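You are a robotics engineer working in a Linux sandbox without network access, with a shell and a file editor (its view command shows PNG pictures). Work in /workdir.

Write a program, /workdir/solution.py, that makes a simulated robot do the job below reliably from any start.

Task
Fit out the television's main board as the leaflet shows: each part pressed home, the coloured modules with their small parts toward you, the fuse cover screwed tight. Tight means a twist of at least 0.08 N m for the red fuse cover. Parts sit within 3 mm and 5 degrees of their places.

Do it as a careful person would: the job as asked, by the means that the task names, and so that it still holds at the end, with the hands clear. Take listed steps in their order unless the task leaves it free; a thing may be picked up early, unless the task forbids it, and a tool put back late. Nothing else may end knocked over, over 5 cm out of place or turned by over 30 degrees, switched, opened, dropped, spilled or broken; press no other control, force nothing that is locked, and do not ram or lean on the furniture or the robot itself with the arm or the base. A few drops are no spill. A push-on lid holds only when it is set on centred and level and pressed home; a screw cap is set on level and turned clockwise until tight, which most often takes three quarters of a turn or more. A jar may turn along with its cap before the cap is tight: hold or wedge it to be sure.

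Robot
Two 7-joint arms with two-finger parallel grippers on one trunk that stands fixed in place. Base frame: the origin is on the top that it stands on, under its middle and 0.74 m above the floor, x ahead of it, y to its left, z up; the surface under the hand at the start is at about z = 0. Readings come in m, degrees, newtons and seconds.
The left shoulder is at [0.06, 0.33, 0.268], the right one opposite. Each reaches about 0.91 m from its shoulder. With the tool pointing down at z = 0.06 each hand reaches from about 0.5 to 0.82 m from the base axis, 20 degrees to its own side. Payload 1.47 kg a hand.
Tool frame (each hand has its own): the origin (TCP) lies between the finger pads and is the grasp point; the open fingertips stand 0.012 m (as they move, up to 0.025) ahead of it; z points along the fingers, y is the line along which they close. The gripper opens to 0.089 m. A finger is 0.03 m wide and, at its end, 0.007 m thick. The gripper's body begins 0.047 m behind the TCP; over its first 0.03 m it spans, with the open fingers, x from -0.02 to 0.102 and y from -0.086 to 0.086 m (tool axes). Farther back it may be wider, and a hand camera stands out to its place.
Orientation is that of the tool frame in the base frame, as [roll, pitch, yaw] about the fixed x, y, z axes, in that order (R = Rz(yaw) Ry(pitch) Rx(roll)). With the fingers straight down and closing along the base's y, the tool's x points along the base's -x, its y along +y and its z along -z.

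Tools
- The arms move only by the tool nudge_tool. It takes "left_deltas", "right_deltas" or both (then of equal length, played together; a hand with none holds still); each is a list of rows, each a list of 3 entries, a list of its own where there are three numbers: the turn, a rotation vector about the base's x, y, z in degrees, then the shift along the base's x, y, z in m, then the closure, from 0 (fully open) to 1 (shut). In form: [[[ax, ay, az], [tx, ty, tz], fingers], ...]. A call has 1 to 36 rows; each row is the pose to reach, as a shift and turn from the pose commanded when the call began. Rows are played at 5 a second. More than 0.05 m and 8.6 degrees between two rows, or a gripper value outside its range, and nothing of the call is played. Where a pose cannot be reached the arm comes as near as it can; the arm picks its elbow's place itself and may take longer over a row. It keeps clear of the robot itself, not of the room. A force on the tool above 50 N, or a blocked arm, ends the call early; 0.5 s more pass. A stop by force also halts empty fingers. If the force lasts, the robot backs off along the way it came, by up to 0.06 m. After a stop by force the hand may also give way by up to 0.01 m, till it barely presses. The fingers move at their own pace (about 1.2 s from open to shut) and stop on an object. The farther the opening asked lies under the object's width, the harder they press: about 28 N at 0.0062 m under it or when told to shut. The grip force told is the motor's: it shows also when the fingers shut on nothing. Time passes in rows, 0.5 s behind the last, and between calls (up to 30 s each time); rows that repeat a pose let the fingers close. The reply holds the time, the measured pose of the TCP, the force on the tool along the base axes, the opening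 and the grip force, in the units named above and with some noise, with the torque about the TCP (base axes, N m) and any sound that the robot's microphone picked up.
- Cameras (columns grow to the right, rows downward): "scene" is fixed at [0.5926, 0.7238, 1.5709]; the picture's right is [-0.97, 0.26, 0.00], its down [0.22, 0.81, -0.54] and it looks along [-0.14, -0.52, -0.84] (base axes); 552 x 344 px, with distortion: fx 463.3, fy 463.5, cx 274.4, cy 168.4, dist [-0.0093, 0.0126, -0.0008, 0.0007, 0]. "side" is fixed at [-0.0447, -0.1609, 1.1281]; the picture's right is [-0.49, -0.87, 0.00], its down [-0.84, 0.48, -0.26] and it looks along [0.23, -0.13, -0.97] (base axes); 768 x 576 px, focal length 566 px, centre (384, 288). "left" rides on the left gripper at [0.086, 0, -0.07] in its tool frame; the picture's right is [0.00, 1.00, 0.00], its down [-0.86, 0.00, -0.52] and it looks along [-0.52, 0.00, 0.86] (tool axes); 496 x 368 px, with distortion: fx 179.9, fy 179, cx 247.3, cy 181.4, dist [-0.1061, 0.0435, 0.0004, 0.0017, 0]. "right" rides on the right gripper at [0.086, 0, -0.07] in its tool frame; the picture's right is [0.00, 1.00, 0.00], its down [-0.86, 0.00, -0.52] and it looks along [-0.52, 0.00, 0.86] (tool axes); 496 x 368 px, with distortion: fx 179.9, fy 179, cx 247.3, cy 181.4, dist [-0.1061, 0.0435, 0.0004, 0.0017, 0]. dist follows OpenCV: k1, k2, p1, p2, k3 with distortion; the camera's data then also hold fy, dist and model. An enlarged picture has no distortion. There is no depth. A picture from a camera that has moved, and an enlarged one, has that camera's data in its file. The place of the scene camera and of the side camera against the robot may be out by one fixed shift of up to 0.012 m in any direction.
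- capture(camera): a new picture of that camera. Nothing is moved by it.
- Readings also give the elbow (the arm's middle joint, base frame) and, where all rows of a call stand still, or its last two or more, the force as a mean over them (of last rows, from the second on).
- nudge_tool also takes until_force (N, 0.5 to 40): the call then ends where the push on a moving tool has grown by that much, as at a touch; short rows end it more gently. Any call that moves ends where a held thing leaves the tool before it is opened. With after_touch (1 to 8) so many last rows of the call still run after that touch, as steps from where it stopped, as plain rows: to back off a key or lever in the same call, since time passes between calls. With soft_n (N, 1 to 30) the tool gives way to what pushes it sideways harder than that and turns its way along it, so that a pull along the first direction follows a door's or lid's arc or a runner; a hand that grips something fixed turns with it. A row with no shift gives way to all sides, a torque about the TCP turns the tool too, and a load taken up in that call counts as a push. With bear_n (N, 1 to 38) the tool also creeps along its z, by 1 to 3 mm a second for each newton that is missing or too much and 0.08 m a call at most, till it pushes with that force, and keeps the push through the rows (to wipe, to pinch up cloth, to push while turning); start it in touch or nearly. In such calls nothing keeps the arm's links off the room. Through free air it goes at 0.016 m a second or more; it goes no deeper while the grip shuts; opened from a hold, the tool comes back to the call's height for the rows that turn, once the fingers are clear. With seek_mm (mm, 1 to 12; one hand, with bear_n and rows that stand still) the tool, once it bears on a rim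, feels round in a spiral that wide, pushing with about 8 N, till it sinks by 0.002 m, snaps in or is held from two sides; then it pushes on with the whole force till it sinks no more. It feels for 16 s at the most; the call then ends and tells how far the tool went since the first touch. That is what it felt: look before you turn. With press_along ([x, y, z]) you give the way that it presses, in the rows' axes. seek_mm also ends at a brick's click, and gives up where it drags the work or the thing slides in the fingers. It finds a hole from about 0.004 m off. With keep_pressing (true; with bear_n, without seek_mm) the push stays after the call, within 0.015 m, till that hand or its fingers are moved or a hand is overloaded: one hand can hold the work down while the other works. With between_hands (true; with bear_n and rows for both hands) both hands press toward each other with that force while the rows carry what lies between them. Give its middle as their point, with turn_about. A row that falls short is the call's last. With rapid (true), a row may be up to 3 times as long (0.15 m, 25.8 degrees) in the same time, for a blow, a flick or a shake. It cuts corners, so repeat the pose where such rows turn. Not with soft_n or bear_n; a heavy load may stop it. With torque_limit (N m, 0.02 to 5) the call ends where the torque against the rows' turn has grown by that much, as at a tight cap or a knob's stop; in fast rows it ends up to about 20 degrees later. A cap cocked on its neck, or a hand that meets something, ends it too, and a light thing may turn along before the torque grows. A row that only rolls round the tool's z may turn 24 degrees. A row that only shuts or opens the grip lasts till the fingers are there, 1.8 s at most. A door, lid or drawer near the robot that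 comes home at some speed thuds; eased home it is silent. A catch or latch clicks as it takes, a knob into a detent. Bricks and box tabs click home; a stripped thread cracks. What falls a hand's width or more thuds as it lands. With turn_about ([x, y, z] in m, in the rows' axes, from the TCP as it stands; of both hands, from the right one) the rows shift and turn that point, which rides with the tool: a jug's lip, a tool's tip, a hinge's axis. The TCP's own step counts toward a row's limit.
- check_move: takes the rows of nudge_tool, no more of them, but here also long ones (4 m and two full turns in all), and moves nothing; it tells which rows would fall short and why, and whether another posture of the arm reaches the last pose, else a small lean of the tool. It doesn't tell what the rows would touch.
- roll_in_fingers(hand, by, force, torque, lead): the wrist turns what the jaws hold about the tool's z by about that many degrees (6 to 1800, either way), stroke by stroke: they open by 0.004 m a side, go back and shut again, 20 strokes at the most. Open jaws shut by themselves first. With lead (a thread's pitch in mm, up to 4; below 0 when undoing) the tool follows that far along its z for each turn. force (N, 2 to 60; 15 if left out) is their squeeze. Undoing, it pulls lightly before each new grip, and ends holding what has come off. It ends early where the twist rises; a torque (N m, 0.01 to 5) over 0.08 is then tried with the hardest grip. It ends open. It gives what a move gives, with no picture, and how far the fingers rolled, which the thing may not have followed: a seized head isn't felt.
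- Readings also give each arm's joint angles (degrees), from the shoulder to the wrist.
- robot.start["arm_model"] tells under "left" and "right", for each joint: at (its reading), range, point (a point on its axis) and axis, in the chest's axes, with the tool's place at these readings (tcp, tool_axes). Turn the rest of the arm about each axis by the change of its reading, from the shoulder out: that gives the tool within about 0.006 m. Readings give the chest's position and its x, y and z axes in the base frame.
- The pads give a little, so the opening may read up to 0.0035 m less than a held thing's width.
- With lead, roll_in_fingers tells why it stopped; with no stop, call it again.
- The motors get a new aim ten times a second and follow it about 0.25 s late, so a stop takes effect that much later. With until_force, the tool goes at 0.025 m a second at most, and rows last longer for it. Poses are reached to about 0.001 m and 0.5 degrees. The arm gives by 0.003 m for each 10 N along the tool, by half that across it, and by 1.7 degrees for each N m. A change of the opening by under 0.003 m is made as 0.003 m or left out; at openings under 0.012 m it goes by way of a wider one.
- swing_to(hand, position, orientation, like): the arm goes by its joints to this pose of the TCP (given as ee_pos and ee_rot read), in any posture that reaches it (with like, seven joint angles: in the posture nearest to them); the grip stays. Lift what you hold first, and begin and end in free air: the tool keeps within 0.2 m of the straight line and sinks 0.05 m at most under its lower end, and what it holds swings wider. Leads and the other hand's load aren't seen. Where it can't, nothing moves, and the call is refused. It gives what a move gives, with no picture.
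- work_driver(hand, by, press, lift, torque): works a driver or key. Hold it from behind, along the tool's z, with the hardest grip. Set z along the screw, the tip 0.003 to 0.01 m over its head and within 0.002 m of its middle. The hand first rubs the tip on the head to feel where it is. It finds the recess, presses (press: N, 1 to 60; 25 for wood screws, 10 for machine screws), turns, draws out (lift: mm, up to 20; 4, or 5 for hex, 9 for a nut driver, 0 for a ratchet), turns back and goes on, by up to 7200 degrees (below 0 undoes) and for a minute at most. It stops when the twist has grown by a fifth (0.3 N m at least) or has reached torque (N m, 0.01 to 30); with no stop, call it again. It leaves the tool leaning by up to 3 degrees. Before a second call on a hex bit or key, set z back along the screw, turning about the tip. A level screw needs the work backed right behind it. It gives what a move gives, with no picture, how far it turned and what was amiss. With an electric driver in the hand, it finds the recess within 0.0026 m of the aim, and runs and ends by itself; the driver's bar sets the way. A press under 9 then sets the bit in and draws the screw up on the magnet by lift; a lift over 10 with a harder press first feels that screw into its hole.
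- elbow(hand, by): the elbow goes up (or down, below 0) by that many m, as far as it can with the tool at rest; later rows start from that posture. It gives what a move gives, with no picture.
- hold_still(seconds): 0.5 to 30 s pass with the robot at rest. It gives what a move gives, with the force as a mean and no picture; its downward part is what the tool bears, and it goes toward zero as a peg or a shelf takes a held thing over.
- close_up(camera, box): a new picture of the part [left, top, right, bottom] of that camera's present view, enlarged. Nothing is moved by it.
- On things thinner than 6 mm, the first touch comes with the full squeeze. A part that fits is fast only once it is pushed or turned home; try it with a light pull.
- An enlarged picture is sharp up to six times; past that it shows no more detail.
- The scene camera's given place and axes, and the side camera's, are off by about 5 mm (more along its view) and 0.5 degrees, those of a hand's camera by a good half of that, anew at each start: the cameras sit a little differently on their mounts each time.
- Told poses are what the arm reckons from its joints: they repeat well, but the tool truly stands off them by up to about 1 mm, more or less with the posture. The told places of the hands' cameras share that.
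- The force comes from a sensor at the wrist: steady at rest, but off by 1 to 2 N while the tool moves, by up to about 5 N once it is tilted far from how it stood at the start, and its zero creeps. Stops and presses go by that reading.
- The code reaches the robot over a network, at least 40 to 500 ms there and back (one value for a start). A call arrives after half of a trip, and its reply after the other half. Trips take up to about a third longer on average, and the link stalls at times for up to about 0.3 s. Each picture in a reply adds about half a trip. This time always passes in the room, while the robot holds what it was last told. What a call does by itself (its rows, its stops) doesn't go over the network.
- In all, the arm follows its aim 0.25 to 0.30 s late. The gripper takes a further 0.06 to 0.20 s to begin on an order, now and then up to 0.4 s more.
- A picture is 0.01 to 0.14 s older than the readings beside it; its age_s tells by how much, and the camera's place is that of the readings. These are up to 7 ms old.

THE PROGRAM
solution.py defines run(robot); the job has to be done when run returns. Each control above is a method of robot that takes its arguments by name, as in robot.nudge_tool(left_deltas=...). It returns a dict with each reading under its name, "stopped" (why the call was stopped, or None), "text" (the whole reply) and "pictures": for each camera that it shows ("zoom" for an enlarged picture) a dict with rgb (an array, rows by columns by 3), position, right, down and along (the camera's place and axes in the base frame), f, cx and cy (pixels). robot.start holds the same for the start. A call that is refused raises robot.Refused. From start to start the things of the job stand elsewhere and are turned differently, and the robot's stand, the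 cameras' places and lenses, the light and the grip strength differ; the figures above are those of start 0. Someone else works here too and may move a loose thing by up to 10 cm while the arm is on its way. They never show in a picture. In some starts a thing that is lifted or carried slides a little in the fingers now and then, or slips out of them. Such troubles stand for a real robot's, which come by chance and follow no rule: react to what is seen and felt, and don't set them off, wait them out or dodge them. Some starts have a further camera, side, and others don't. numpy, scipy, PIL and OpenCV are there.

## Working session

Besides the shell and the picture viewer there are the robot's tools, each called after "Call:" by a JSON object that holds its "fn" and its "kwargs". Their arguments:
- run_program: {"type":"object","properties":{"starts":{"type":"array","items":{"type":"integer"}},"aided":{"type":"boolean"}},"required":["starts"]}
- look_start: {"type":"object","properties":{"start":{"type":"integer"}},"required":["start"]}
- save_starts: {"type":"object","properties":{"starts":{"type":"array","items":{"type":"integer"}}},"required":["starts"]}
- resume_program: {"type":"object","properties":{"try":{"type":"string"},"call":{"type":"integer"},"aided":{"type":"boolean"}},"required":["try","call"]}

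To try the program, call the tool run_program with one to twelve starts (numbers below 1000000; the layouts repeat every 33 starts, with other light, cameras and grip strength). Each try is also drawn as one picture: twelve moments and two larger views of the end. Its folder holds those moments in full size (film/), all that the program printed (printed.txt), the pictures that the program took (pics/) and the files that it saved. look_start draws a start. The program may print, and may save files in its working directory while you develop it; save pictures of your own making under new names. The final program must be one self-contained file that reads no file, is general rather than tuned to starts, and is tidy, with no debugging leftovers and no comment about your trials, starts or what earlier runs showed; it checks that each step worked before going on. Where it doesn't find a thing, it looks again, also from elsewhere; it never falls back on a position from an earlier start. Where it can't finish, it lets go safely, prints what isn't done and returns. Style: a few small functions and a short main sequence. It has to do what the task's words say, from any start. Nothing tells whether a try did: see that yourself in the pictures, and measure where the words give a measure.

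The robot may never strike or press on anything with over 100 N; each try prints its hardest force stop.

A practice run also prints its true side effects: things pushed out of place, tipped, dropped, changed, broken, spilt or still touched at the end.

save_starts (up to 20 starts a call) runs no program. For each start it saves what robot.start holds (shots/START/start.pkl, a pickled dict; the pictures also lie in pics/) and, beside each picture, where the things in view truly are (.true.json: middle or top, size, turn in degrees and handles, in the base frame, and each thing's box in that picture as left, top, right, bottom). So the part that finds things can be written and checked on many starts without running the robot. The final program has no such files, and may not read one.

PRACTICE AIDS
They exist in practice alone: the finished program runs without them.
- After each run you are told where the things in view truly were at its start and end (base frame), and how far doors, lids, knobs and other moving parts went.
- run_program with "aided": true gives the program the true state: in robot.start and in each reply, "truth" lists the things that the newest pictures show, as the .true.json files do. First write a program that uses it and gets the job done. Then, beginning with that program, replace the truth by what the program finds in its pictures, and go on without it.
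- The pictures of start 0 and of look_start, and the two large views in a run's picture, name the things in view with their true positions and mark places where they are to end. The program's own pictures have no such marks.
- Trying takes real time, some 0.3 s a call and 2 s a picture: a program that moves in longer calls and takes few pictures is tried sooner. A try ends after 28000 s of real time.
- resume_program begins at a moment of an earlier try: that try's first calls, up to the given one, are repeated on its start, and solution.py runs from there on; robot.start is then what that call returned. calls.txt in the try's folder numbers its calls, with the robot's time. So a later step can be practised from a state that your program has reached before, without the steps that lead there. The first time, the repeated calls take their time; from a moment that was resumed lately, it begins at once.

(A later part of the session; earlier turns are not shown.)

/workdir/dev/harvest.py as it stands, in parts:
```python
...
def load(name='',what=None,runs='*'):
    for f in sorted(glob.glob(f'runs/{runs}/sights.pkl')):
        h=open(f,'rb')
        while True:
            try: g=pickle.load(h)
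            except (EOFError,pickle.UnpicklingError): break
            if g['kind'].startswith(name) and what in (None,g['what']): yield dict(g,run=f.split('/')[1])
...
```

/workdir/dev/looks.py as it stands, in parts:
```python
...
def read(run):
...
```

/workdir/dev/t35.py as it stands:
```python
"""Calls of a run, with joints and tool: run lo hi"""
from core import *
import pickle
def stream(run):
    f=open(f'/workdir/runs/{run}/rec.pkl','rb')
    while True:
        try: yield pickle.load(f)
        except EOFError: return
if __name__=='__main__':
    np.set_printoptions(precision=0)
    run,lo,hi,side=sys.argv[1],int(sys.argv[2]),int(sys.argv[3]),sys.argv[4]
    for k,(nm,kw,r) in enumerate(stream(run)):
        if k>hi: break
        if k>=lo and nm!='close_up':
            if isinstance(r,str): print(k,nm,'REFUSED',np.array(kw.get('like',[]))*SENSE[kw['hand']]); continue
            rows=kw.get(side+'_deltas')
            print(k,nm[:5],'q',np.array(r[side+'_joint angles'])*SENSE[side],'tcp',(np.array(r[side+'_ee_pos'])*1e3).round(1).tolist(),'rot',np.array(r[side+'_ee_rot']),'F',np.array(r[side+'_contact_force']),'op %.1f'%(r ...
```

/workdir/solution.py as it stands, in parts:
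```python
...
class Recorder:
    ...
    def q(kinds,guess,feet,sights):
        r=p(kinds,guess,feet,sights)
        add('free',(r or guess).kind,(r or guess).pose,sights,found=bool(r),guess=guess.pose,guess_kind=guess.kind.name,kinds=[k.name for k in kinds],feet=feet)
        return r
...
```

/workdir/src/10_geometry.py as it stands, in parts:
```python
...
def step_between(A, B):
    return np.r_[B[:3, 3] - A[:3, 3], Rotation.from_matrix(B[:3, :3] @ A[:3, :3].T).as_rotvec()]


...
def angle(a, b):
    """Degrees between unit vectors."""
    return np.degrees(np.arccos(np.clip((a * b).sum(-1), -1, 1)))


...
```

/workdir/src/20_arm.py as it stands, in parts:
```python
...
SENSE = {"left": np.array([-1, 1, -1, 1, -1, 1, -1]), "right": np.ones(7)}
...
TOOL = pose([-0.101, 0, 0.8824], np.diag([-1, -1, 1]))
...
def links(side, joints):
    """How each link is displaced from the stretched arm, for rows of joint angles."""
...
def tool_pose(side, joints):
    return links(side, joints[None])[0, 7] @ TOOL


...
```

```bash
cd /workdir && grep -n -E "SETBACK|REFUSED|FORGET|   \. " runs/023_start*/log.txt | grep -v "snap" | sed -e 's/runs\/023_start//' -e 's/\/log.txt:[0-9]*://' | cut -c1-190 | awk '{k=$1; c[k]++; if (c[k]<=40) print}' | head -150
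```

```text
330 460   779    . nudge_tool stopped in row 3 (right hand): the held thing left the tool; the commanded  []
330 460   779 SETBACK the heat sink slipped out of the fingers
330 460   779 FORGET heat sink [ 457. -245.   10.] carry
330 999  1739    . swing_to stopped (right hand): the held thing left the tool; the commanded pose is n ['heard: thud']
330 999  1739 SETBACK the relay slipped out of the fingers
330 999  1739 FORGET relay [  95. -433.    9.] carry
3301492  2693    . roll_in_fingers the arm has no room for the strokes []
3301493  2741    . roll_in_fingers it has come off its thread and is still held []
3301505  2839    . roll_in_fingers the grip shut on nothing []
3301506  2842    . roll_in_fingers the jaws are shut, and hold nothing []
3301508  2846 SETBACK the fuse cover slipped out of the fingers
3301508  2846 FORGET fuse cover [ 241. -336.   78.] carry
3301535  2898 SETBACK the left hand is caught: stopped in row 1 (left hand): the force on the tool changed by as much as was asked; the commanded pose now lies on the row's line, as far alon
3301536  2900 SETBACK the left hand is caught: stopped in row 1 (left hand): the force on the tool changed by as much as was asked; the commanded pose now lies on the row's line, as far alon
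3301537  2903 SETBACK the left hand is caught: stopped in row 1 (left hand): the force on the tool changed by as much as was asked; the commanded pose now lies on the row's line, as far alon
3301538  2906 SETBACK the left hand is caught: stopped in row 1 (left hand): the force on the tool changed by as much as was asked; the commanded pose now lies on the row's line, as far alon
3301539  2910 SETBACK the left hand is caught: stopped in row 1 (left hand): the force on the tool changed by as much as was asked; the commanded pose now lies on the row's line, as far alon
3301544  2918 SETBACK the fuse cover can't be brought anywhere
3301544  2918 FORGET fuse cover [ 244. -335.   56.] carry
3301573  2969 SETBACK the left hand is caught: stopped in row 1 (left hand): the force on the tool changed by as much as was asked; the commanded pose now lies on the row's line, as far alon
3301574  2972 SETBACK the left hand is caught: stopped in row 1 (left hand): the force on the tool changed by as much as was asked; the commanded pose now lies on the row's line, as far alon
3301575  2974 SETBACK the left hand is caught: stopped in row 1 (left hand): the force on the tool changed by as much as was asked; the commanded pose now lies on the row's line, as far alon
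3301576  2977 SETBACK the left hand is caught: stopped in row 1 (left hand): the force on the tool changed by as much as was asked; the commanded pose now lies on the row's line, as far alon
3301577  2981 SETBACK the left hand is caught: stopped in row 1 (left hand): the force on the tool changed by as much as was asked; the commanded pose now lies on the row's line, as far alon
3301582  2989 SETBACK the fuse cover can't be brought anywhere
3301582  2989 FORGET fuse cover [ 245. -335.   56.] carry
3301611  3045 SETBACK the left hand is caught: stopped in row 1 (left hand): the force on the tool changed by as much as was asked; the commanded pose now lies on the row's line, as far alon
3301612  3047 SETBACK the left hand is caught: stopped in row 1 (left hand): the force on the tool changed by as much as was asked; the commanded pose now lies on the row's line, as far alon
3301613  3050 SETBACK the left hand is caught: stopped in row 1 (left hand): the force on the tool changed by as much as was asked; the commanded pose now lies on the row's line, as far alon
3301614  3052 SETBACK the left hand is caught: stopped in row 1 (left hand): the force on the tool changed by as much as was asked; the commanded pose now lies on the row's line, as far alon
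3301615  3054 SETBACK the left hand is caught: stopped in row 1 (left hand): the force on the tool changed by as much as was asked; the commanded pose now lies on the row's line, as far alon
3301620  3063 SETBACK the fuse cover can't be brought anywhere
3301620  3063 FORGET fuse cover [ 245. -334.   56.] carry
3301653  3121 SETBACK the left hand is caught: stopped in row 1 (left hand): the force on the tool changed by as much as was asked; the commanded pose now lies on the row's line, as far alon
3301654  3123 SETBACK the left hand is caught: stopped in row 1 (left hand): the force on the tool changed by as much as was asked; the commanded pose now lies on the row's line, as far alon
3301655  3126 SETBACK the left hand is caught: stopped in row 1 (left hand): the force on the tool changed by as much as was asked; the commanded pose now lies on the row's line, as far alon
3301656  3129 SETBACK the left hand is caught: stopped in row 2 (left hand): the force on the tool changed by as much as was asked; the commanded pose now lies on the row's line, as far alon
3301657  3132 SETBACK the left hand is caught: stopped in row 1 (left hand): the force on the tool changed by as much as was asked; the commanded pose now lies on the row's line, as far alon
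3301662  3141 SETBACK the fuse cover can't be brought anywhere
3301662  3141 FORGET fuse cover [ 244. -335.   57.] carry
3301690  3188 SETBACK the left hand is caught: stopped in row 1 (left hand): the force on the tool changed by as much as was asked; the commanded pose now lies on the row's line, as far alon
3301691  3191 SETBACK the left hand is caught: stopped in row 1 (left hand): the force on the tool changed by as much as was asked; the commanded pose now lies on the row's line, as far alon
3301692  3194 SETBACK the left hand is caught: stopped in row 2 (left hand): the force on the tool changed by as much as was asked; the commanded pose now lies on the row's line, as far alon
3301693  3197 SETBACK the left hand is caught: stopped in row 2 (left hand): the force on the tool changed by as much as was asked; the commanded pose now lies on the row's line, as far alon
3301694  3201 SETBACK the left hand is caught: stopped in row 2 (left hand): the force on the tool changed by as much as was asked; the commanded pose now lies on the row's line, as far alon
3301699  3210 SETBACK the fuse cover can't be brought anywhere
3301699  3210 FORGET fuse cover [ 245. -335.   56.] carry
3301728  3265 SETBACK the left hand is caught: stopped in row 2 (left hand): the force on the tool changed by as much as was asked; the commanded pose now lies on the row's line, as far alon
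3301729  3267 SETBACK the left hand is caught: stopped in row 1 (left hand): the force on the tool changed by as much as was asked; the commanded pose now lies on the row's line, as far alon
3301730  3270 SETBACK the left hand is caught: stopped in row 1 (left hand): the force on the tool changed by as much as was asked; the commanded pose now lies on the row's line, as far alon
3301731  3273 SETBACK the left hand is caught: stopped in row 1 (left hand): the force on the tool changed by as much as was asked; the commanded pose now lies on the row's line, as far alon
3301732  3277 SETBACK the left hand is caught: stopped in row 1 (left hand): the force on the tool changed by as much as was asked; the commanded pose now lies on the row's line, as far alon
3301737  3286 SETBACK the fuse cover can't be brought anywhere
3301737  3286 FORGET fuse cover [ 245. -335.   57.] carry
3301776  3360 SETBACK the left hand is caught: stopped in row 2 (left hand): the force on the tool changed by as much as was asked; the commanded pose now lies on the row's line, as far alon
3301777  3363 SETBACK the left hand is caught: stopped in row 2 (left hand): the force on the tool changed by as much as was asked; the commanded pose now lies on the row's line, as far alon
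3301778  3366 SETBACK the left hand is caught: stopped in row 2 (left hand): the force on the tool changed by as much as was asked; the commanded pose now lies on the row's line, as far alon
3301779  3369 SETBACK the left hand is caught: stopped in row 2 (left hand): the force on the tool changed by as much as was asked; the commanded pose now lies on the row's line, as far alon
3301780  3374 SETBACK the left hand is caught: stopped in row 2 (left hand): the force on the tool changed by as much as was asked; the commanded pose now lies on the row's line, as far alon
3301785  3383 SETBACK the fuse cover can't be brought anywhere
3301785  3383 FORGET fuse cover [ 244. -335.   59.] carry
3301814  3442 SETBACK the left hand is caught: stopped in row 1 (left hand): the force on the tool changed by as much as was asked; the commanded pose now lies on the row's line, as far alon
3301815  3444 SETBACK the left hand is caught: stopped in row 1 (left hand): the force on the tool changed by as much as was asked; the commanded pose now lies on the row's line, as far alon
3301816  3447 SETBACK the left hand is caught: stopped in row 2 (left hand): the force on the tool changed by as much as was asked; the commanded pose now lies on the row's line, as far alon
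3301817  3450 SETBACK the left hand is caught: stopped in row 2 (left hand): the force on the tool changed by as much as was asked; the commanded pose now lies on the row's line, as far alon
3301818  3453 SETBACK the left hand is caught: stopped in row 2 (left hand): the force on the tool changed by as much as was asked; the commanded pose now lies on the row's line, as far alon
3301823  3463 SETBACK the fuse cover can't be brought anywhere
3301823  3463 FORGET fuse cover [ 244. -334.   60.] carry
3301852  3520 SETBACK the left hand is caught: stopped in row 1 (left hand): the force on the tool changed by as much as was asked; the commanded pose now lies on the row's line, as far alon
3301853  3522 SETBACK the left hand is caught: stopped in row 1 (left hand): the force on the tool changed by as much as was asked; the commanded pose now lies on the row's line, as far alon
3301854  3525 SETBACK the left hand is caught: stopped in row 1 (left hand): the force on the tool changed by as much as was asked; the commanded pose now lies on the row's line, as far alon
3301855  3528 SETBACK the left hand is caught: stopped in row 1 (left hand): the force on the tool changed by as much as was asked; the commanded pose now lies on the row's line, as far alon
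3301856  3533 SETBACK the left hand is caught: stopped in row 1 (left hand): the force on the tool changed by as much as was asked; the commanded pose now lies on the row's line, as far alon
3301861  3540 SETBACK the fuse cover can't be brought anywhere
3301861  3540 FORGET fuse cover [ 245. -335.   57.] carry
3301900  3608 SETBACK the left hand is caught: stopped in row 1 (left hand): the force on the tool changed by as much as was asked; the commanded pose now lies on the row's line, as far alon
3301901  3610 SETBACK the left hand is caught: stopped in row 1 (left hand): the force on the tool changed by as much as was asked; the commanded pose now lies on the row's line, as far alon
3301902  3613 SETBACK the left hand is caught: stopped in row 2 (left hand): the force on the tool changed by as much as was asked; the commanded pose now lies on the row's line, as far alon
3301903  3616 SETBACK the left hand is caught: stopped in row 2 (left hand): the force on the tool changed by as much as was asked; the commanded pose now lies on the row's line, as far alon
3301904  3620 SETBACK the left hand is caught: stopped in row 1 (left hand): the force on the tool changed by as much as was asked; the commanded pose now lies on the row's line, as far alon
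3301909  3628 SETBACK the fuse cover can't be brought anywhere
3301909  3628 FORGET fuse cover [ 244. -335.   59.] carry
3301942  3690 SETBACK the left hand is caught: stopped in row 1 (left hand): the force on the tool changed by as much as was asked; the commanded pose now lies on the row's line, as far alon
3301943  3692 SETBACK the left hand is caught: stopped in row 1 (left hand): the force on the tool changed by as much as was asked; the commanded pose now lies on the row's line, as far alon
3301944  3694 SETBACK the left hand is caught: stopped in row 1 (left hand): the force on the tool changed by as much as was asked; the commanded pose now lies on the row's line, as far alon
3301945  3697 SETBACK the left hand is caught: stopped in row 1 (left hand): the force on the tool changed by as much as was asked; the commanded pose now lies on the row's line, as far alon
3301946  3701 SETBACK the left hand is caught: stopped in row 1 (left hand): the force on the tool changed by as much as was asked; the commanded pose now lies on the row's line, as far alon
3301951  3708 SETBACK the fuse cover can't be brought anywhere
3301951  3708 FORGET fuse cover [ 244. -335.   56.] carry
331 425   759 SETBACK the heat sink isn't where it was
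331 425   759 FORGET heat sink [ 535. -125.   10.] carry
331 493   892    REFUSED swing_to it found no way there; nothing moved
331 493   892 SETBACK swing_to was refused: it found no way there; nothing moved
331 652  1185    . nudge_tool stopped in row 3 (left hand): the force on the tool passed its limit at 50  []
331 822  1503    REFUSED swing_to it found no way there; nothing moved
331 822  1503 SETBACK swing_to was refused: it found no way there; nothing moved
331 875  1597 SETBACK the right arm can't get there: no clear way
331 875  1597 FORGET capacitor [ 294. -602.   13.] carry
3311291  2411    . nudge_tool stopped in row 2 (right hand): the held thing left the tool; the commanded  []
3311291  2411 SETBACK the fuse cover slipped out of the fingers
3311291  2411 FORGET fuse cover [ 138. -483.   14.] carry
3311374  2656    . roll_in_fingers the twist at the wrist rose to the torque asked for []
3311449  2812    . nudge_tool stopped in row 5 (right hand): the held thing left the tool; the commanded  []
3311449  2812 SETBACK the power transformer slipped out of the fingers
3311449  2812 FORGET power transformer [ 612. -420.   24.] carry
3341252  2115    . roll_in_fingers the twist at the wrist rose to the torque asked for []
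339 467   738 SETBACK the heat sink isn't where it was
339 467   738 FORGET heat sink [108.  61.  10.] carry
339 502   795    REFUSED swing_to it found no way there; nothing moved
339 502   795 SETBACK swing_to was refused: it found no way there; nothing moved
339 503   795    REFUSED swing_to it found no way there; nothing moved
339 503   795 SETBACK swing_to was refused: it found no way there; nothing moved
339 612   971    REFUSED swing_to it found no way there; nothing moved
339 612   971 SETBACK swing_to was refused: it found no way there; nothing moved
339 661  1077 SETBACK the right arm can't get there: no clear way
339 661  1077 SETBACK the right arm can't get there: no clear way
339 661  1077 SETBACK the right arm can't get there: no clear way
339 661  1077 SETBACK the right arm can't get there: no clear way
339 661  1077 SETBACK the right arm can't get there: no clear way
339 666  1114 SETBACK the heat sink can't be brought anywhere
339 666  1114 FORGET heat sink [   2. -181.   18.] carry
339 709  1193 SETBACK the right arm can't get there: no clear way
339 709  1193 FORGET heat sink [   1. -182.   18.] carry
339 755  1282 SETBACK the left arm can't get there: no clear way
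339 755  1282 FORGET heat sink [   2. -182.   18.] carry
339 801  1364    REFUSED swing_to it found no way there; nothing moved
339 801  1364 SETBACK swing_to was refused: it found no way there; nothing moved
3391355  2221    REFUSED swing_to it found no way there; nothing moved
3391355  2221 SETBACK swing_to was refused: it found no way there; nothing moved
3391357  2222    REFUSED swing_to it found no way there; nothing moved
3391357  2222 SETBACK swing_to was refused: it found no way there; nothing moved
3391363  2228    REFUSED swing_to it found no way there; nothing moved
3391363  2228 SETBACK swing_to was refused: it found no way there; nothing moved
3391365  2230    REFUSED swing_to it found no way there; nothing moved
3391365  2230 SETBACK swing_to was refused: it found no way there; nothing moved
3391369  2233    REFUSED swing_to it found no way there; nothing moved
3391369  2233 SETBACK swing_to was refused: it found no way there; nothing moved
3391375  2239    REFUSED swing_to it found no way there; nothing moved
3391375  2239 SETBACK swing_to was refused: it found no way there; nothing moved
3391375  2239 SETBACK the left arm can't get there: swing_to was refused: it found no way there; nothing moved
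3391375  2239 FORGET relay [  64. -141.   20.] carry
3391400  2276    REFUSED swing_to it found no way there; nothing moved
3391400  2276 SETBACK swing_to was refused: it found no way there; nothing moved
3391402  2277    REFUSED swing_to it found no way there; nothing moved
3391402  2277 SETBACK swing_to was refused: it found no way there; nothing moved
3391408  2283    REFUSED swing_to it found no way there; nothing moved
3391408  2283 SETBACK swing_to was refused: it found no way there; nothing moved
3391410  2285    REFUSED swing_to it found no way there; nothing moved
3391410  2285 SETBACK swing_to was refused: it found no way there; nothing moved
3391414  2288    REFUSED swing_to it found no way there; nothing moved
```

```bash
cd /workdir && export OMP_NUM_THREADS=1 OPENBLAS_NUM_THREADS=1 && python3 dev/t37.py 2>&1 | cut -c1-260; python3 - <<'E'
import pickle,numpy as np
S=pickle.load(open('/tmp/swings.pkl','rb'))
print(len(S))
from collections import Counter
import re
c=Counter(re.sub(r'[-\d.]+','#',(s['text'] or s['stopped']).split('\n')[0])[:160] for s in S)
for k,v in c.most_common(): print(v,k)
print([s['text'] for s in S if s['text']][-1])
E
```

```text
016_start17 105 a [ 46.  28.  20.  92.  -1. 106.  12.] goal [  43.   28.   25.  112.   44.   77. -136.] b [  41.   28.   27.  112.   43.   76. -135.] 
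    cart f 1.00 off [ 0.  0. -0.] len 191 rot f 1.00 off [ 0.  0. -0.] of 147 | joint line: dev 21 sink 0 nearest tool on joint line 0
017_start4 620 a [ -90.  -56.   78.  135.   57.   74. -114.] goal [-96. -62.  78. 134.  62.  80. 100.] b [-93. -61.  78. 134.  60.  78.  -2.] 
    cart f 0.47 off [-0. -0. -0.] len 20 rot f -0.82 off [ 0. -1.  0.] of 140 | joint line: dev 0 sink 0 nearest tool on joint line 0
017_start5 235 a [  1.  34. -10.  83.  -1.  78. -27.] goal [ 25.  34. -12.  88. -36.  98. 105.] b [ 19.  12. -17. 118. -28.  51.  64.] 
    cart f 0.58 off [-10.   5. -19.] len 90 rot f 0.58 off [15. -7. -8.] of 118 | joint line: dev 21 sink 2 nearest tool on joint line 4
017_start5 784 a [-46.  23. -31. 106.  12.  56. -73.] goal [-41.   9. -29. 104.  31.  57.  39.] b [-40.   9. -30. 103.  31.  58.  37.] 
    cart f 0.98 off [ 0.  0. -0.] len 193 rot f 0.99 off [-0.  1. -0.] of 116 | joint line: dev 8 sink 0 nearest tool on joint line 2
017_start5 916 a [-40. -24.  -0. 138. -12. 102. -70.] goal [ -85.  -24.  -46.  153.   -2.   77. -152.] b [ -72.  -32.  -36.  158.   19.   77. -129.] 
    cart f 0.37 off [ 22. -35. -35.] len 233 rot f 1.13 off [  1.   2. -10.] of 66 | joint line: dev 32 sink 0 nearest tool on joint line 43
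023_start330 999 a [ 42. -50. -66. 147. -31. 111. -85.] goal [ 19. -50. -77. 143. -28. 102.  36.] b [ 15. -55. -59. 152. -32. 101.  -9.] 
    cart f 0.56 off [ 0.  1. -1.] len 56 rot f 0.63 off [ -4. -23.  -8.] of 143 | joint line: dev 3 sink 0 nearest tool on joint line 1
023_start339 1506 a [ 28. -24.  -2. 154.  -4.  79.  -3.] goal [ 24.  23. -22. 114. -18.  98. 156.] b [ 25. -35. -13. 159.  -4.  70.  18.] 
    cart f 0.16 off [7. 7. 4.] len 199 rot f -0.14 off [ 19.  -4. -14.] of 179 | joint line: dev 19 sink 0 nearest tool on joint line 1
023_start339 1507 a [ 25. -35. -13. 159.  -4.  70.  18.] goal [ 18. -16. -18. 147.  69.  46. -58.] b [ 22. -34. -10. 159.  -2.  70.  16.] 
    cart f 0.00 off [-0.  2. -1.] len 237 rot f 0.01 off [-0. -0.  0.] of 63 | joint line: dev 55 sink 0 nearest tool on joint line 3
023_start339 1508 a [ 22. -34. -10. 159.  -2.  70.  16.] goal [ 19.  26. -17. 109. -19. 101. 156.] b [ 19. -43. -12. 164.  -6.  64.  36.] 
    cart f 0.13 off [0. 0. 6.] len 182 rot f 0.12 off [10. -6. -6.] of 156 | joint line: dev 13 sink 0 nearest tool on joint line 2
023_start339 1509 a [ 19. -43. -12. 164.  -6.  64.  36.] goal [ 22.  26.  -7. 108. -36.  94. 148.] b [ 16. -44. -10. 164.  -7.  62.  41.] 
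    cart f 0.06 off [-2. -4.  4.] len 198 rot f 0.06 off [ 2. -2. -1.] of 113 | joint line: dev 28 sink 0 nearest tool on joint line 2
0 221 [0.8, 1.0, 1.2, 1.8, 16.7]
20 1094 [1.1, 1.4, 1.7, 2.4, 14.0]
40 910 [1.4, 1.7, 2.0, 2.7, 6.1]
60 749 [1.9, 2.1, 2.3, 2.8, 17.5]
80 263 [2.1, 2.4, 2.7, 3.3, 6.8]
100 127 [2.7, 2.8, 3.0, 3.6, 6.5]
120 130 [3.1, 3.2, 3.5, 4.0, 7.0]
140 300 [3.5, 3.7, 3.9, 4.5, 7.9]
160 20 [4.0, 4.0, 4.3, 5.1, 7.6]
180 15 [4.6, 4.6, 4.7, 6.7, 8.1]
200 7 [4.7, 4.9, 5.2, 8.6, 8.6]
220 7 [5.2, 5.2, 5.3, 9.1, 9.3]
240 1 [5.5, 5.5, 5.5, 5.5, 5.5]
9143
9066 t: #
77 it found no way there; nothing moved
t: 2830.8
left_ee_pos: [0.3302, 0.3297, 0.6187]
left_ee_rot: [179.9, -10.1, 0.0]
left_contact_force: [0.6, 0.6, -1.2]
left_torque: [-0.11, 0.05, -0.01]
left_opening: 0.0575
left_gripper_force: 0.0
left_joint angles: [-1.2, -19.9, 0.6, 67.9, 0.5, 121.9, -0.4]
left_elbow: [0.0092, 0.3281, 0.5611]
right_ee_pos: [0.3297, -0.3304, 0.6187]
right_ee_rot: [-179.9, -10.4, -0.2]
right_contact_force: [0.8, 0
```

```bash
cd /workdir && export OMP_NUM_THREADS=1 OPENBLAS_NUM_THREADS=1 && cat > dev/t38.py <<'E'
from core import *
S=pickle.load(open('/tmp/swings.pkl','rb')); np.set_printoptions(precision=2)
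for s in S:
    if s['b'] is not None and s['stopped']:
        line=np.linspace(s['a'],s['goal'],201); T=links(s['side'],line)[:,7]@TOOL; B=tool_pose(s['side'],s['b'])
        k=np.linalg.norm(T[:,:3,3]-B[:3,3],axis=1).argmin(); f=k/200
        g=T[:,2,:3]; gb=B[2,:3]; om=np.radians(angle(g[0],g[-1])); gi=(np.sin((1-f)*om)*g[0]+np.sin(f*om)*g[-1])/np.sin(om)
        print(s['run'],s['k'],'f',f,'g start',g[0],'goal',g[-1],'line',g[k],'interp',gi,'actual',gb,'err line %.1f interp %.1f'%(angle(g[k],gb),angle(gi,gb)),'rot from line',np.degrees(step_between(T[k],B)[3:]).round())
E
python3 dev/t38.py
```

```text
016_start17 105 f 1.0 g start [-0.71  0.   -0.7 ] goal [ 0.87  0.   -0.5 ] line [ 0.87  0.   -0.5 ] interp [ 0.87  0.   -0.5 ] actual [ 0.87 -0.   -0.5 ] err line 0.1 interp 0.1 rot from line [-0.  0. -0.]
017_start4 620 f 0.47 g start [-0.02  0.   -1.  ] goal [-0.  0. -1.] line [ 0.    0.01 -1.  ] interp [-0.01  0.   -1.  ] actual [-0.    0.01 -1.  ] err line 0.2 interp 0.9 rot from line [  0.   0. -12.]
017_start5 235 f 0.56 g start [-0.26 -0.   -0.97] goal [ 0.73  0.41 -0.54] line [-0.01  0.62 -0.79] interp [ 0.35  0.27 -0.89] actual [ 0.34  0.27 -0.9 ] err line 29.5 interp 1.3 rot from line [  4. -29.   2.]
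017_start5 784 f 0.98 g start [-0.02  0.   -1.  ] goal [-0.14 -0.42 -0.9 ] line [-0.12 -0.42 -0.9 ] interp [-0.14 -0.41 -0.9 ] actual [-0.14 -0.41 -0.9 ] err line 1.0 interp 0.1 rot from line [ 1. -0. -1.]
017_start5 916 f 0.335 g start [-0.38 -0.49 -0.79] goal [ 0.59  0.   -0.81] line [ 0.05 -0.55 -0.83] interp [-0.04 -0.37 -0.93] actual [ 0.71 -0.05 -0.7 ] err line 49.7 interp 50.5 rot from line [ -7. -50. -23.]
023_start330 999 f 0.61 g start [ 0.22 -0.69 -0.69] goal [-0.71  0.   -0.71] line [-0.52 -0.48 -0.71] interp [-0.4  -0.34 -0.85] actual [-0.43 -0.32 -0.84] err line 13.3 interp 1.9 rot from line [-11.  -7.  -1.]
023_start339 1506 f 0.2 g start [-0.48  0.01 -0.88] goal [ 0.87  0.   -0.5 ] line [-0.46  0.33 -0.82] interp [-0.19  0.01 -0.98] actual [-0.27  0.01 -0.96] err line 23.0 interp 4.4 rot from line [ 18. -14.   0.]
023_start339 1507 f 0.01 g start [-0.27  0.01 -0.96] goal [ 0.43 -0.68 -0.59] line [-0.27 -0.01 -0.96] interp [-0.26 -0.   -0.97] actual [-0.26  0.   -0.97] err line 0.8 interp 0.3 rot from line [-1. -1.  0.]
023_start339 1508 f 0.145 g start [-0.26  0.   -0.97] goal [ 0.87  0.   -0.49] line [-0.29  0.19 -0.94] interp [-0.07  0.   -1.  ] actual [-0.11  0.01 -0.99] err line 15.4 interp 2.1 rot from line [  6. -14.  -1.]
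023_start339 1509 f 0.065 g start [-0.11  0.01 -0.99] goal [ 0.87  0.   -0.49] line [-0.11  0.09 -0.99] interp [-0.03  0.01 -1.  ] actual [-0.05  0.02 -1.  ] err line 5.6 interp 0.9 rot from line [ 2. -5.  0.]
```

```bash
cd /workdir && export OMP_NUM_THREADS=1 OPENBLAS_NUM_THREADS=1 && awk '$1>=1465 && $1<=1534' runs/023_start330/log.txt | cut -c1-330; python3 dev/t35.py 023_start330 1478 1508 right | cut -c1-200; grep -h -A1 -B3 "roll_in" runs/023_start3{31,34,42,52,56,60}/log.txt | cut -c1-300
```

```text
1470  2541 inspect fuse cove [ 479 -551   14] ->  [ 480.1 -552.3   14.3] z[  0   1 100] y[  0 100  -1]  (fus:0.50 fus*:0.52)
1470  2541 first_move right stopovers 0 cost 3.0 lean 1/0 w 23.3 open 37/37 tool [-0.  -0.  28.5] to [ 244.4 -335.7   41.3]
1478  2556 take   sup 0.56 refined [ 0.5  0.6 -0.1  0.7 -0.8  0. ] opening 23.2
1483  2567 check_hold   sup 0.56 0.52 0.55 0.32 change [-0.7  0.3  0.6 -0.3  0.8 -0. ] z[ -2   0 100] 
1485  2569 line_up   sup 0.49 socket [-0.6  0.8 -0.1]
1488  2574 touch_down   by [  0.1  -0.4 -18.2] force [-0.2  0.1  0.3] over floor 9.2
1490  2577 press   nosnap 6.0:6 5.9:0 xy [-0.2  0.2] left [-0.6  0.   0.3]
1491  2637    text  | fingers rolled: 473.0 | strokes: 9
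1492  2693    . roll_in_fingers the arm has no room for the strokes []
1492  2693    text  | fingers rolled: 211.0 | strokes: 8 | stopped: the arm has no room for the strokes
1493  2741    . roll_in_fingers it has come off its thread and is still held []
1493  2741    text  | fingers rolled: -671.0 | strokes: 6 | stopped: it has come off its thread and is still held
1494  2742 screw_home False left 18.4
1497  2751 check_hold   sup 0.49 0.17 0.18 0.42 change [-0.4  0.3 11.3 -0.1 10.1 -0.4] z[-18   0  98] 
1499  2754 line_up   sup 0.48 socket [-0.4  0.5 -0.1]
1502  2759 touch_down   by [  0.5   0.2 -21.2] force [0.2 0.  0.5] over floor 5.9
1504  2762 press   nosnap 2.9:6 2.9:0 xy [0.1 0. ] left [-0.2  0.   0.5]
1505  2839    . roll_in_fingers the grip shut on nothing []
1505  2839    text  | fingers rolled: 913.0 | strokes: 7 | stopped: the grip shut on nothing
1506  2842    . roll_in_fingers the jaws are shut, and hold nothing []
1506  2842    text  | fingers rolled: 0.0 | strokes: 0 | stopped: the jaws are shut, and hold nothing
1507  2842 screw_home False left 13.0
1508  2846 SETBACK the fuse cover slipped out of the fingers
1508  2846 FORGET fuse cover [ 241. -336.   78.] carry
1517  2864 inspect fuse cove [ 250 -334   44] ->  [ 244.3 -334.9   55.6] z[  0   1 100] y[  0 100  -1]  (fus:0.65)
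1517  2864 survey missing [] power  [ 116 -670   18]; fuse c [ 244 -335   56]
1523  2876 inspect fuse cove [ 244 -335   56] ->  [ 244.5 -335.4   54.7] z[  0   0 100] y[  0 100   0]  (fus:0.63)
1523  2876 first_move left stopovers 0 cost 1.9 lean 0/0 w 23.3 open 37/37 tool [-0.  -0.  28.5] to [ 244.4 -335.7   41.3]
1534  2896 take   sup 0.60 refined [ 0.1  0.2  1.3  0.5 -0.   0. ] opening 23.2
1478 nudge q [-21.  20.  -7. 129.   6.  30.  87.] tcp [480.4, -551.9, 29.0] rot [-179.    1. -120.] F [ 2.  0. -0.] op 23.2 1 rows [0.0, 0.0, 0.0] 
1479 nudge q [-20.   6.  -9. 125.   2.  47.  90.] tcp [478.2, -551.1, 139.1] rot [-179.    1. -120.] F [ 2.  0. -1.] op 23.2 6 rows [-2.2, 1.2, 109.6] 
1480 swing q [ 52. -90. -50. 171. -50.  95.  45.] tcp [244.3, -335.9, 138.7] rot [-180.   -0.   -0.] F [ 2.  0. -1.] op 23.2 goal [ 55. -94. -51. 171. -52. 100.  48.] 
1482 nudge q [ 48. -89. -58. 175. -58.  91.  44.] tcp [244.1, -335.1, 104.1] rot [-180.   -0.   -0.] F [ 2.  0. -1.] op 23.2 3 rows [-0.0, 0.2, -34.5] 
1485 nudge q [ 48. -87. -61. 175. -60.  90.  44.] tcp [244.6, -335.1, 94.6] rot [-180.    1.    0.] F [ 2.  0. -1.] op 23.2 2 rows [0.6, 0.3, -9.4] 
1486 nudge q [ 48. -87. -61. 175. -60.  90.  44.] tcp [245.2, -334.6, 94.6] rot [-180.    1.    0.] F [ 2.  0. -1.] op 23.2 2 rows [0.1, 0.3, 0.0] 
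1487 nudge q [ 47. -85. -66. 177. -66.  87.  44.] tcp [245.3, -335.0, 76.3] rot [-180.    1.    0.] F [ 1.  1. -1.] op 23.2 15 rows [0.0, 0.0, -27.4] stopped in row 11 (right hand): the forc
1488 nudge q [ 47. -85. -66. 177. -66.  87.  44.] tcp [245.3, -335.0, 76.4] rot [-180.    1.    0.] F [ 2.  1. -0.] op 23.2 3 rows [0.0, 0.0, 0.0] 
1489 nudge q [ 47. -85. -67. 177. -66.  87.  44.] tcp [245.3, -334.9, 76.2] rot [-180.    1.    0.] F [-0.  1.  6.] op 23.2 3 rows [-0.0, 0.0, -2.0] 
1490 nudge q [ 47. -85. -66. 177. -66.  87.  44.] tcp [245.1, -334.8, 76.1] rot [-180.    1.    0.] F [ 1.  0. -0.] op 23.2 3 rows [0.0, 0.1, 1.8] 
1491 roll_ q [ 20. -56. -33. 181. -34.  56. 175.] tcp [243.2, -333.9, 76.1] rot [ 180.   -1. -154.] F [ 2.  1. -1.] op 34.7  
1492 roll_ q [-21. -53.  30. 180.  30.  54. 122.] tcp [249.3, -331.3, 80.0] rot [ 179.   -1. -142.] F [ 6. 11.  3.] op 22.7  the arm has no room for the strokes
1493 roll_ q [  20.  -56.  -30.  179.  -30.   59. -149.] tcp [245.2, -334.8, 88.7] rot [-179.   -2.  168.] F [ 2.  1. -1.] op 22.7  it has come off its thread and is still 
1494 nudge q [  20.  -56.  -30.  179.  -30.   59. -149.] tcp [245.1, -334.8, 88.6] rot [-179.   -2.  168.] F [ 2.  1. -1.] op 22.7 1 rows [0.0, 0.0, 0.0] 
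1495 nudge q [  23.  -64.  -25.  173.  -24.   72. -149.] tcp [245.9, -333.9, 139.9] rot [-179.   -2.  168.] F [ 2.  1. -1.] op 22.7 4 rows [0.1, 0.7, 50.9] 
1496 nudge q [-10. -58.  12. 180.  12.  59. -10.] tcp [244.9, -335.6, 104.4] rot [-180.    1.   -0.] F [ 2.  1. -1.] op 22.7 30 rows [-0.6, -1.6, -35.1] 
1499 nudge q [-13. -40.  14. 170.  10.  60.  -9.] tcp [253.3, -334.6, 104.6] rot [-180.   11.   -0.] F [ 2.  1. -1.] op 22.7 3 rows [7.7, 0.8, 0.7] 
1500 nudge q [-13. -40.  13. 170.  10.  60.  -8.] tcp [251.9, -335.1, 104.7] rot [-180.   11.   -1.] F [ 1.  1. -1.] op 22.7 2 rows [-0.7, -0.2, 0.0] 
1501 nudge q [-13. -36.  14. 172.  10.  55.  -8.] tcp [252.3, -334.9, 83.5] rot [-180.   11.   -1.] F [1. 1. 0.] op 22.7 15 rows [0.0, 0.0, -27.1] stopped in row 14 (right hand): the forc
1502 nudge q [-13. -36.  14. 172.  10.  55.  -8.] tcp [252.4, -334.9, 83.5] rot [-180.   11.   -1.] F [ 2.  1. -0.] op 22.7 3 rows [0.0, 0.0, 0.0] 
1503 nudge q [-13. -36.  14. 172.  10.  55.  -8.] tcp [252.6, -334.9, 83.5] rot [-180.   11.   -1.] F [-1.  1.  5.] op 22.7 3 rows [0.1, 0.0, -2.0] 
1504 nudge q [-13. -36.  14. 172.  10.  55.  -8.] tcp [252.5, -334.9, 83.5] rot [-180.   11.   -1.] F [ 1.  1. -0.] op 22.7 3 rows [0.1, 0.0, 2.0] 
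1505 roll_ q [ -9. -38.  10. 171.   6.  57.  38.] tcp [253.4, -334.2, 93.6] rot [172.   7. -45.] F [ 2.  0. -1.] op 0.0  the grip shut on nothing
1506 roll_ q [ -9. -38.  10. 171.   6.  57.  38.] tcp [253.7, -334.4, 93.6] rot [172.   7. -45.] F [ 2.  1. -1.] op 0.0  the jaws are shut, and hold nothing
1507 nudge q [ -9. -38.  10. 171.   6.  57.  38.] tcp [253.7, -334.4, 93.6] rot [172.   7. -45.] F [ 2.  1. -1.] op 0.0 1 rows [0.0, 0.0, 0.0] 
1508 nudge q [ -9. -44.  10. 164.   6.  70.  39.] tcp [258.7, -328.6, 150.7] rot [172.   7. -45.] F [ 2.  1. -1.] op 0.0 4 rows [5.3, 5.6, 57.4] 
1370  2564 touch_down   by [  0.1   0.1 -19.1] force [-0.4  0.3 -0.2] over floor 8.2
1372  2567 press   nosnap 5.1:6 5.1:0 xy [-0.2  0. ] left [-0.3  0.3  0. ]
1373  2632    text  | stops so far: 1, the hardest at 50 N | fingers rolled: 1160.0 | strokes: 7
1374  2656    . roll_in_fingers the twist at the wrist rose to the torque asked for []
1374  2656    text  | stops so far: 1, the hardest at 50 N | fingers rolled: 131.0 | strokes: 3 | stopped: the twist at the wrist rose to the torque asked for
--
1248  2025 touch_down   by [  0.1   0.4 -19.6] force [-0.2 -0.1 -0.2] over floor 7.6
1250  2028 press   nosnap 4.5:7 4.5:0 xy [-0.1  0. ] left [-0.4 -0.2  0.4]
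1251  2090    text  | fingers rolled: 1030.0 | strokes: 7
1252  2115    . roll_in_fingers the twist at the wrist rose to the torque asked for []
1252  2115    text  | fingers rolled: 133.0 | strokes: 3 | stopped: the twist at the wrist rose to the torque asked for
--
1225  2344 touch_down   by [  0.    0.  -19.9] force [-0.1  0.1  0.1] over floor 8.5
1227  2347 press   nosnap 5.3:5 5.2:0 xy [ 0.1 -0.2] left [-0.2 -0.1  0.2]
1228  2410    text  | fingers rolled: 1130.0 | strokes: 7
1229  2444    . roll_in_fingers the twist at the wrist rose to the torque asked for []
1229  2444    text  | fingers rolled: 162.0 | strokes: 4 | stopped: the twist at the wrist rose to the torque asked for
--
1291  2368 touch_down   by [  0.1   0.2 -18.9] force [-0.2  0.2  0. ] over floor 8.8
1293  2371 press   nosnap 5.6:6 5.6:0 xy [-0.1  0.2] left [-0.2  0.1  0.3]
1294  2430    text  | fingers rolled: 960.0 | strokes: 6
1295  2455    . roll_in_fingers the twist at the wrist rose to the torque asked for []
1295  2455    text  | fingers rolled: 134.0 | strokes: 3 | stopped: the twist at the wrist rose to the torque asked for
--
1162  1897 touch_down   by [ -0.3   0.8 -18.4] force [-0.1  0.   0.5] over floor 8.9
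1164  1900 press   nosnap 5.7:5 5.8:2 xy [0.3 0.2] left [-2.2  0.6  1.5]
1165  1959    text  | fingers rolled: 930.0 | strokes: 6
1166  1983    . roll_in_fingers the twist at the wrist rose to the torque asked for []
1166  1983    text  | fingers rolled: 165.0 | strokes: 3 | stopped: the twist at the wrist rose to the torque asked for
--
1248  2581 touch_down   by [  0.5   0.1 -18.4] force [-0.1  0.2  0.1] over floor 9.1
1250  2584 press   nosnap 5.9:6 5.9:1 xy [0.1 0.2] left [-0.1  0.1  0.7]
1251  2647    text  | stops so far: 1, the hardest at 50 N | fingers rolled: 1010.0 | strokes: 7
1252  2672    . roll_in_fingers the twist at the wrist rose to the torque asked for []
1252  2672    text  | stops so far: 1, the hardest at 50 N | fingers rolled: 135.0 | strokes: 3 | stopped: the twist at the wrist rose to the torque asked for
```

```bash
cd /workdir && export OMP_NUM_THREADS=1 OPENBLAS_NUM_THREADS=1 && cat > dev/t39.py <<'E'
from t35 import *
np.set_printoptions(precision=0)
import re
for d in sorted(glob.glob('runs/0*/calls.txt')):
    run=d.split('/')[1]
    if 'roll_in' not in open(d).read(): continue
    try:
      for k,(nm,kw,r) in enumerate(stream(run)):
        if nm=='roll_in_fingers' and not isinstance(r,str):
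            s=kw['hand']; q=lambda r:np.array(r[s+'_joint angles'])*SENSE[s]
            print(run,k,s,kw['by'],'q',q(last),'->',q(r),'z %.1f -> %.1f'%(last[s+'_ee_pos'][2]*1e3,r[s+'_ee_pos'][2]*1e3),'xy',np.array(r[s+'_ee_pos'][:2])*1e3,'op %.1f'%(r[s+'_opening']*1e3),'dt %.0f'%(r['t']-last['t']),[l for l in r['text'].split('\n') if 'roll' in l],r['stopped'])
        if not isinstance(r,str) and 'left_joint angles' in r: last=r
    except Exception as e: print(run,e)
E
timeout 500 python3 dev/t39.py | cut -c1-330
```

```text
015_start11 103 right 720 q [-25.  31.  81. 136. -44.  48. -92.] -> [ 21.   7.  34. 139.  -5.  36.  60.] z 77.8 -> 73.0 xy [294.  15.] op 34.8 dt 41 ['fingers rolled: 720.0'] None
015_start11 104 right 720 q [ 21.   7.  34. 139.  -5.  36.  60.] -> [ 26.   7.  29. 139.  -4.  35.  34.] z 73.0 -> 69.7 xy [294.  15.] op 34.8 dt 50 ['fingers rolled: 569.0'] the twist at the wrist rose to the torque asked for
015_start7 108 right 720 q [  8. -25.  27. 166.  20.  37. 106.] -> [  3. -26.  34. 167.  26.  36. 103.] z 81.1 -> 75.2 xy [ 294. -185.] op 34.6 dt 51 ['fingers rolled: 720.0'] None
015_start7 109 right 720 q [  3. -26.  34. 167.  26.  36. 103.] -> [ 12. -24.  24. 168.  17.  34.  56.] z 75.2 -> 73.6 xy [ 294. -185.] op 33.8 dt 37 ['fingers rolled: 352.0'] the twist at the wrist rose to the torque asked for
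016_start12 266 right 1500 q [ 62. -50. -44. 176. -43.  54. -32.] -> [ 15. -41.  22. 178.  17.  43.  80.] z 77.8 -> 69.6 xy [ 245. -234.] op 34.4 dt 73 ['fingers rolled: 1079.0'] the twist at the wrist rose to the torque asked for
016_start13 324 left 1500 q [ 15.  28. -73. 132.  38.  47.   5.] -> [ 19.  38. -79. 133.  51.  51. 167.] z 77.2 -> 71.6 xy [294. -35.] op 34.5 dt 63 ['fingers rolled: 1070.0'] None
016_start13 325 left 1500 q [ 19.  38. -79. 133.  51.  51. 167.] -> [-10.  12. -47. 136.  15.  37.   3.] z 71.6 -> 71.3 xy [294. -35.] op 33.9 dt 23 ['fingers rolled: 40.0'] the twist at the wrist rose to the torque asked for
017_start1 1738 left 1500 q [-42.  31. -26. 104.  18.  48. -78.] -> [-18.  46. -58. 102.  45.  58. 167.] z 76.2 -> 72.9 xy [ 294. -185.] op 35.2 dt 65 ['fingers rolled: 1160.0'] None
017_start1 1739 left 1500 q [-18.  46. -58. 102.  45.  58. 167.] -> [-43.  31. -26. 105.  18.  47.   7.] z 72.9 -> 72.1 xy [ 294. -185.] op 34.8 dt 33 ['fingers rolled: 179.0'] the twist at the wrist rose to the torque asked for
017_start3 1117 right 1500 q [ 16. -36. -39. 171. -30.  43.  96.] -> [-36. -32.  28. 173.  27.  38. 168.] z 75.6 -> 69.6 xy [ 295. -386.] op 35.3 dt 61 ['fingers rolled: 1010.0'] None
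017_start3 1118 right 1500 q [-36. -32.  28. 173.  27.  38. 168.] -> [-27. -31.  17. 174.  18.  36. 115.] z 69.6 -> 69.2 xy [ 294. -385.] op 34.7 dt 24 ['fingers rolled: 134.0'] the twist at the wrist rose to the torque asked for
017_start4 1507 right 1500 q [-28. -32.  90. 142.  47.  47. 118.] -> [-24.   2.  86. 146.  -3.  33.  10.] z 79.1 -> 75.8 xy [243.  15.] op 34.7 dt 61 ['fingers rolled: 575.0'] None
017_start4 1508 right 1500 q [-24.   2.  86. 146.  -3.  33.  10.] -> [-28. -20.  92. 144.  33.  39.  69.] z 75.8 -> 76.7 xy [244.  15.] op 34.3 dt 39 ['fingers rolled: 501.0'] the twist at the wrist rose to the torque asked for
023_start330 1491 right 1500 q [ 47. -85. -66. 177. -66.  87.  44.] -> [ 20. -56. -33. 181. -34.  56. 175.] z 76.1 -> 76.1 xy [ 243. -334.] op 34.7 dt 60 ['fingers rolled: 473.0'] None
023_start330 1492 right 1500 q [ 20. -56. -33. 181. -34.  56. 175.] -> [-21. -53.  30. 180.  30.  54. 122.] z 76.1 -> 80.0 xy [ 249. -331.] op 22.7 dt 56 ['fingers rolled: 211.0'] the arm has no room for the strokes
023_start330 1493 right -1500 q [-21. -53.  30. 180.  30.  54. 122.] -> [  20.  -56.  -30.  179.  -30.   59. -149.] z 80.0 -> 88.7 xy [ 245. -335.] op 22.7 dt 48 ['fingers rolled: -671.0'] it has come off its thread and is still held
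023_start330 1505 right 1500 q [-13. -36.  14. 172.  10.  55.  -8.] -> [ -9. -38.  10. 171.   6.  57.  38.] z 83.5 -> 93.6 xy [ 253. -334.] op 0.0 dt 77 ['fingers rolled: 913.0'] the grip shut on nothing
023_start330 1506 right -1500 q [ -9. -38.  10. 171.   6.  57.  38.] -> [ -9. -38.  10. 171.   6.  57.  38.] z 93.6 -> 93.6 xy [ 254. -334.] op 0.0 dt 2 ['fingers rolled: 0.0'] the jaws are shut, and hold nothing
023_start331 1373 right 1500 q [ 62. -26. -34. 165. -24.  39. -41.] -> [-12. -31.  50. 165.  36.  42. 176.] z 80.8 -> 77.1 xy [ 294. -186.] op 34.4 dt 64 ['fingers rolled: 1160.0'] None
023_start331 1374 right 1500 q [-12. -31.  50. 165.  36.  42. 176.] -> [ -1. -26.  38. 166.  26.  38. 120.] z 77.1 -> 76.8 xy [ 294. -185.] op 34.4 dt 25 ['fingers rolled: 131.0'] the twist at the wrist rose to the torque asked for
023_start334 1251 right 1500 q [-31. -21.  93. 142.  33.  42.  37.] -> [-31. -46.  90. 140.  59.  59. 149.] z 79.9 -> 76.1 xy [244.  15.] op 34.4 dt 63 ['fingers rolled: 1030.0'] None
023_start334 1252 right 1500 q [-31. -46.  90. 140.  59.  59. 149.] -> [-30. -33.  92. 141.  48.  48.  96.] z 76.1 -> 75.9 xy [244.  15.] op 34.0 dt 24 ['fingers rolled: 133.0'] the twist at the wrist rose to the torque asked for
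023_start342 1228 right 1500 q [ 59. -53. -45. 177. -43.  55. -34.] -> [  5. -46.  33. 178.  31.  49. 148.] z 80.7 -> 75.8 xy [ 243. -236.] op 34.8 dt 64 ['fingers rolled: 1130.0'] None
023_start342 1229 right 1500 q [  5. -46.  33. 178.  31.  49. 148.] -> [ 30. -42.  -4. 179.  -4.  43. -11.] z 75.8 -> 74.5 xy [ 243. -235.] op 34.1 dt 33 ['fingers rolled: 162.0'] the twist at the wrist rose to the torque asked for
023_start352 1294 right 1500 q [  1. -35.  53. 166.  41.  45. 108.] -> [ -1. -36.  57. 166.  45.  44. 166.] z 77.1 -> 73.1 xy [ 244. -135.] op 34.4 dt 60 ['fingers rolled: 960.0'] None
023_start352 1295 right 1500 q [ -1. -36.  57. 166.  45.  44. 166.] -> [  9. -30.  46. 167.  34.  39. 117.] z 73.1 -> 72.6 xy [ 244. -135.] op 34.0 dt 25 ['fingers rolled: 134.0'] the twist at the wrist rose to the torque asked for
023_start356 1165 right 1500 q [ 20. -10.  27. 155.   8.  33. 130.] -> [ 10. -10.  38. 155.  11.  33. 158.] z 75.9 -> 72.0 xy [294. -85.] op 35.2 dt 60 ['fingers rolled: 930.0'] None
023_start356 1166 right 1500 q [ 10. -10.  38. 155.  11.  33. 158.] -> [ -0. -11.  49. 154.  15.  34. 114.] z 72.0 -> 71.9 xy [294. -85.] op 35.2 dt 24 ['fingers rolled: 165.0'] the twist at the wrist rose to the torque asked for
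023_start360 1251 left 1500 q [ 40. -21. -95. 142. -32.  41.  61.] -> [  56.   -5. -110.  144.   -7.   34.  153.] z 76.4 -> 73.4 xy [294.  14.] op 34.7 dt 63 ['fingers rolled: 1010.0'] None
023_start360 1252 left 1500 q [  56.   -5. -110.  144.   -7.   34.  153.] -> [ 44. -11. -99. 144. -18.  35.  95.] z 73.4 -> 72.2 xy [294.  15.] op 35.4 dt 25 ['fingers rolled: 135.0'] the twist at the wrist rose to the torque asked for
```

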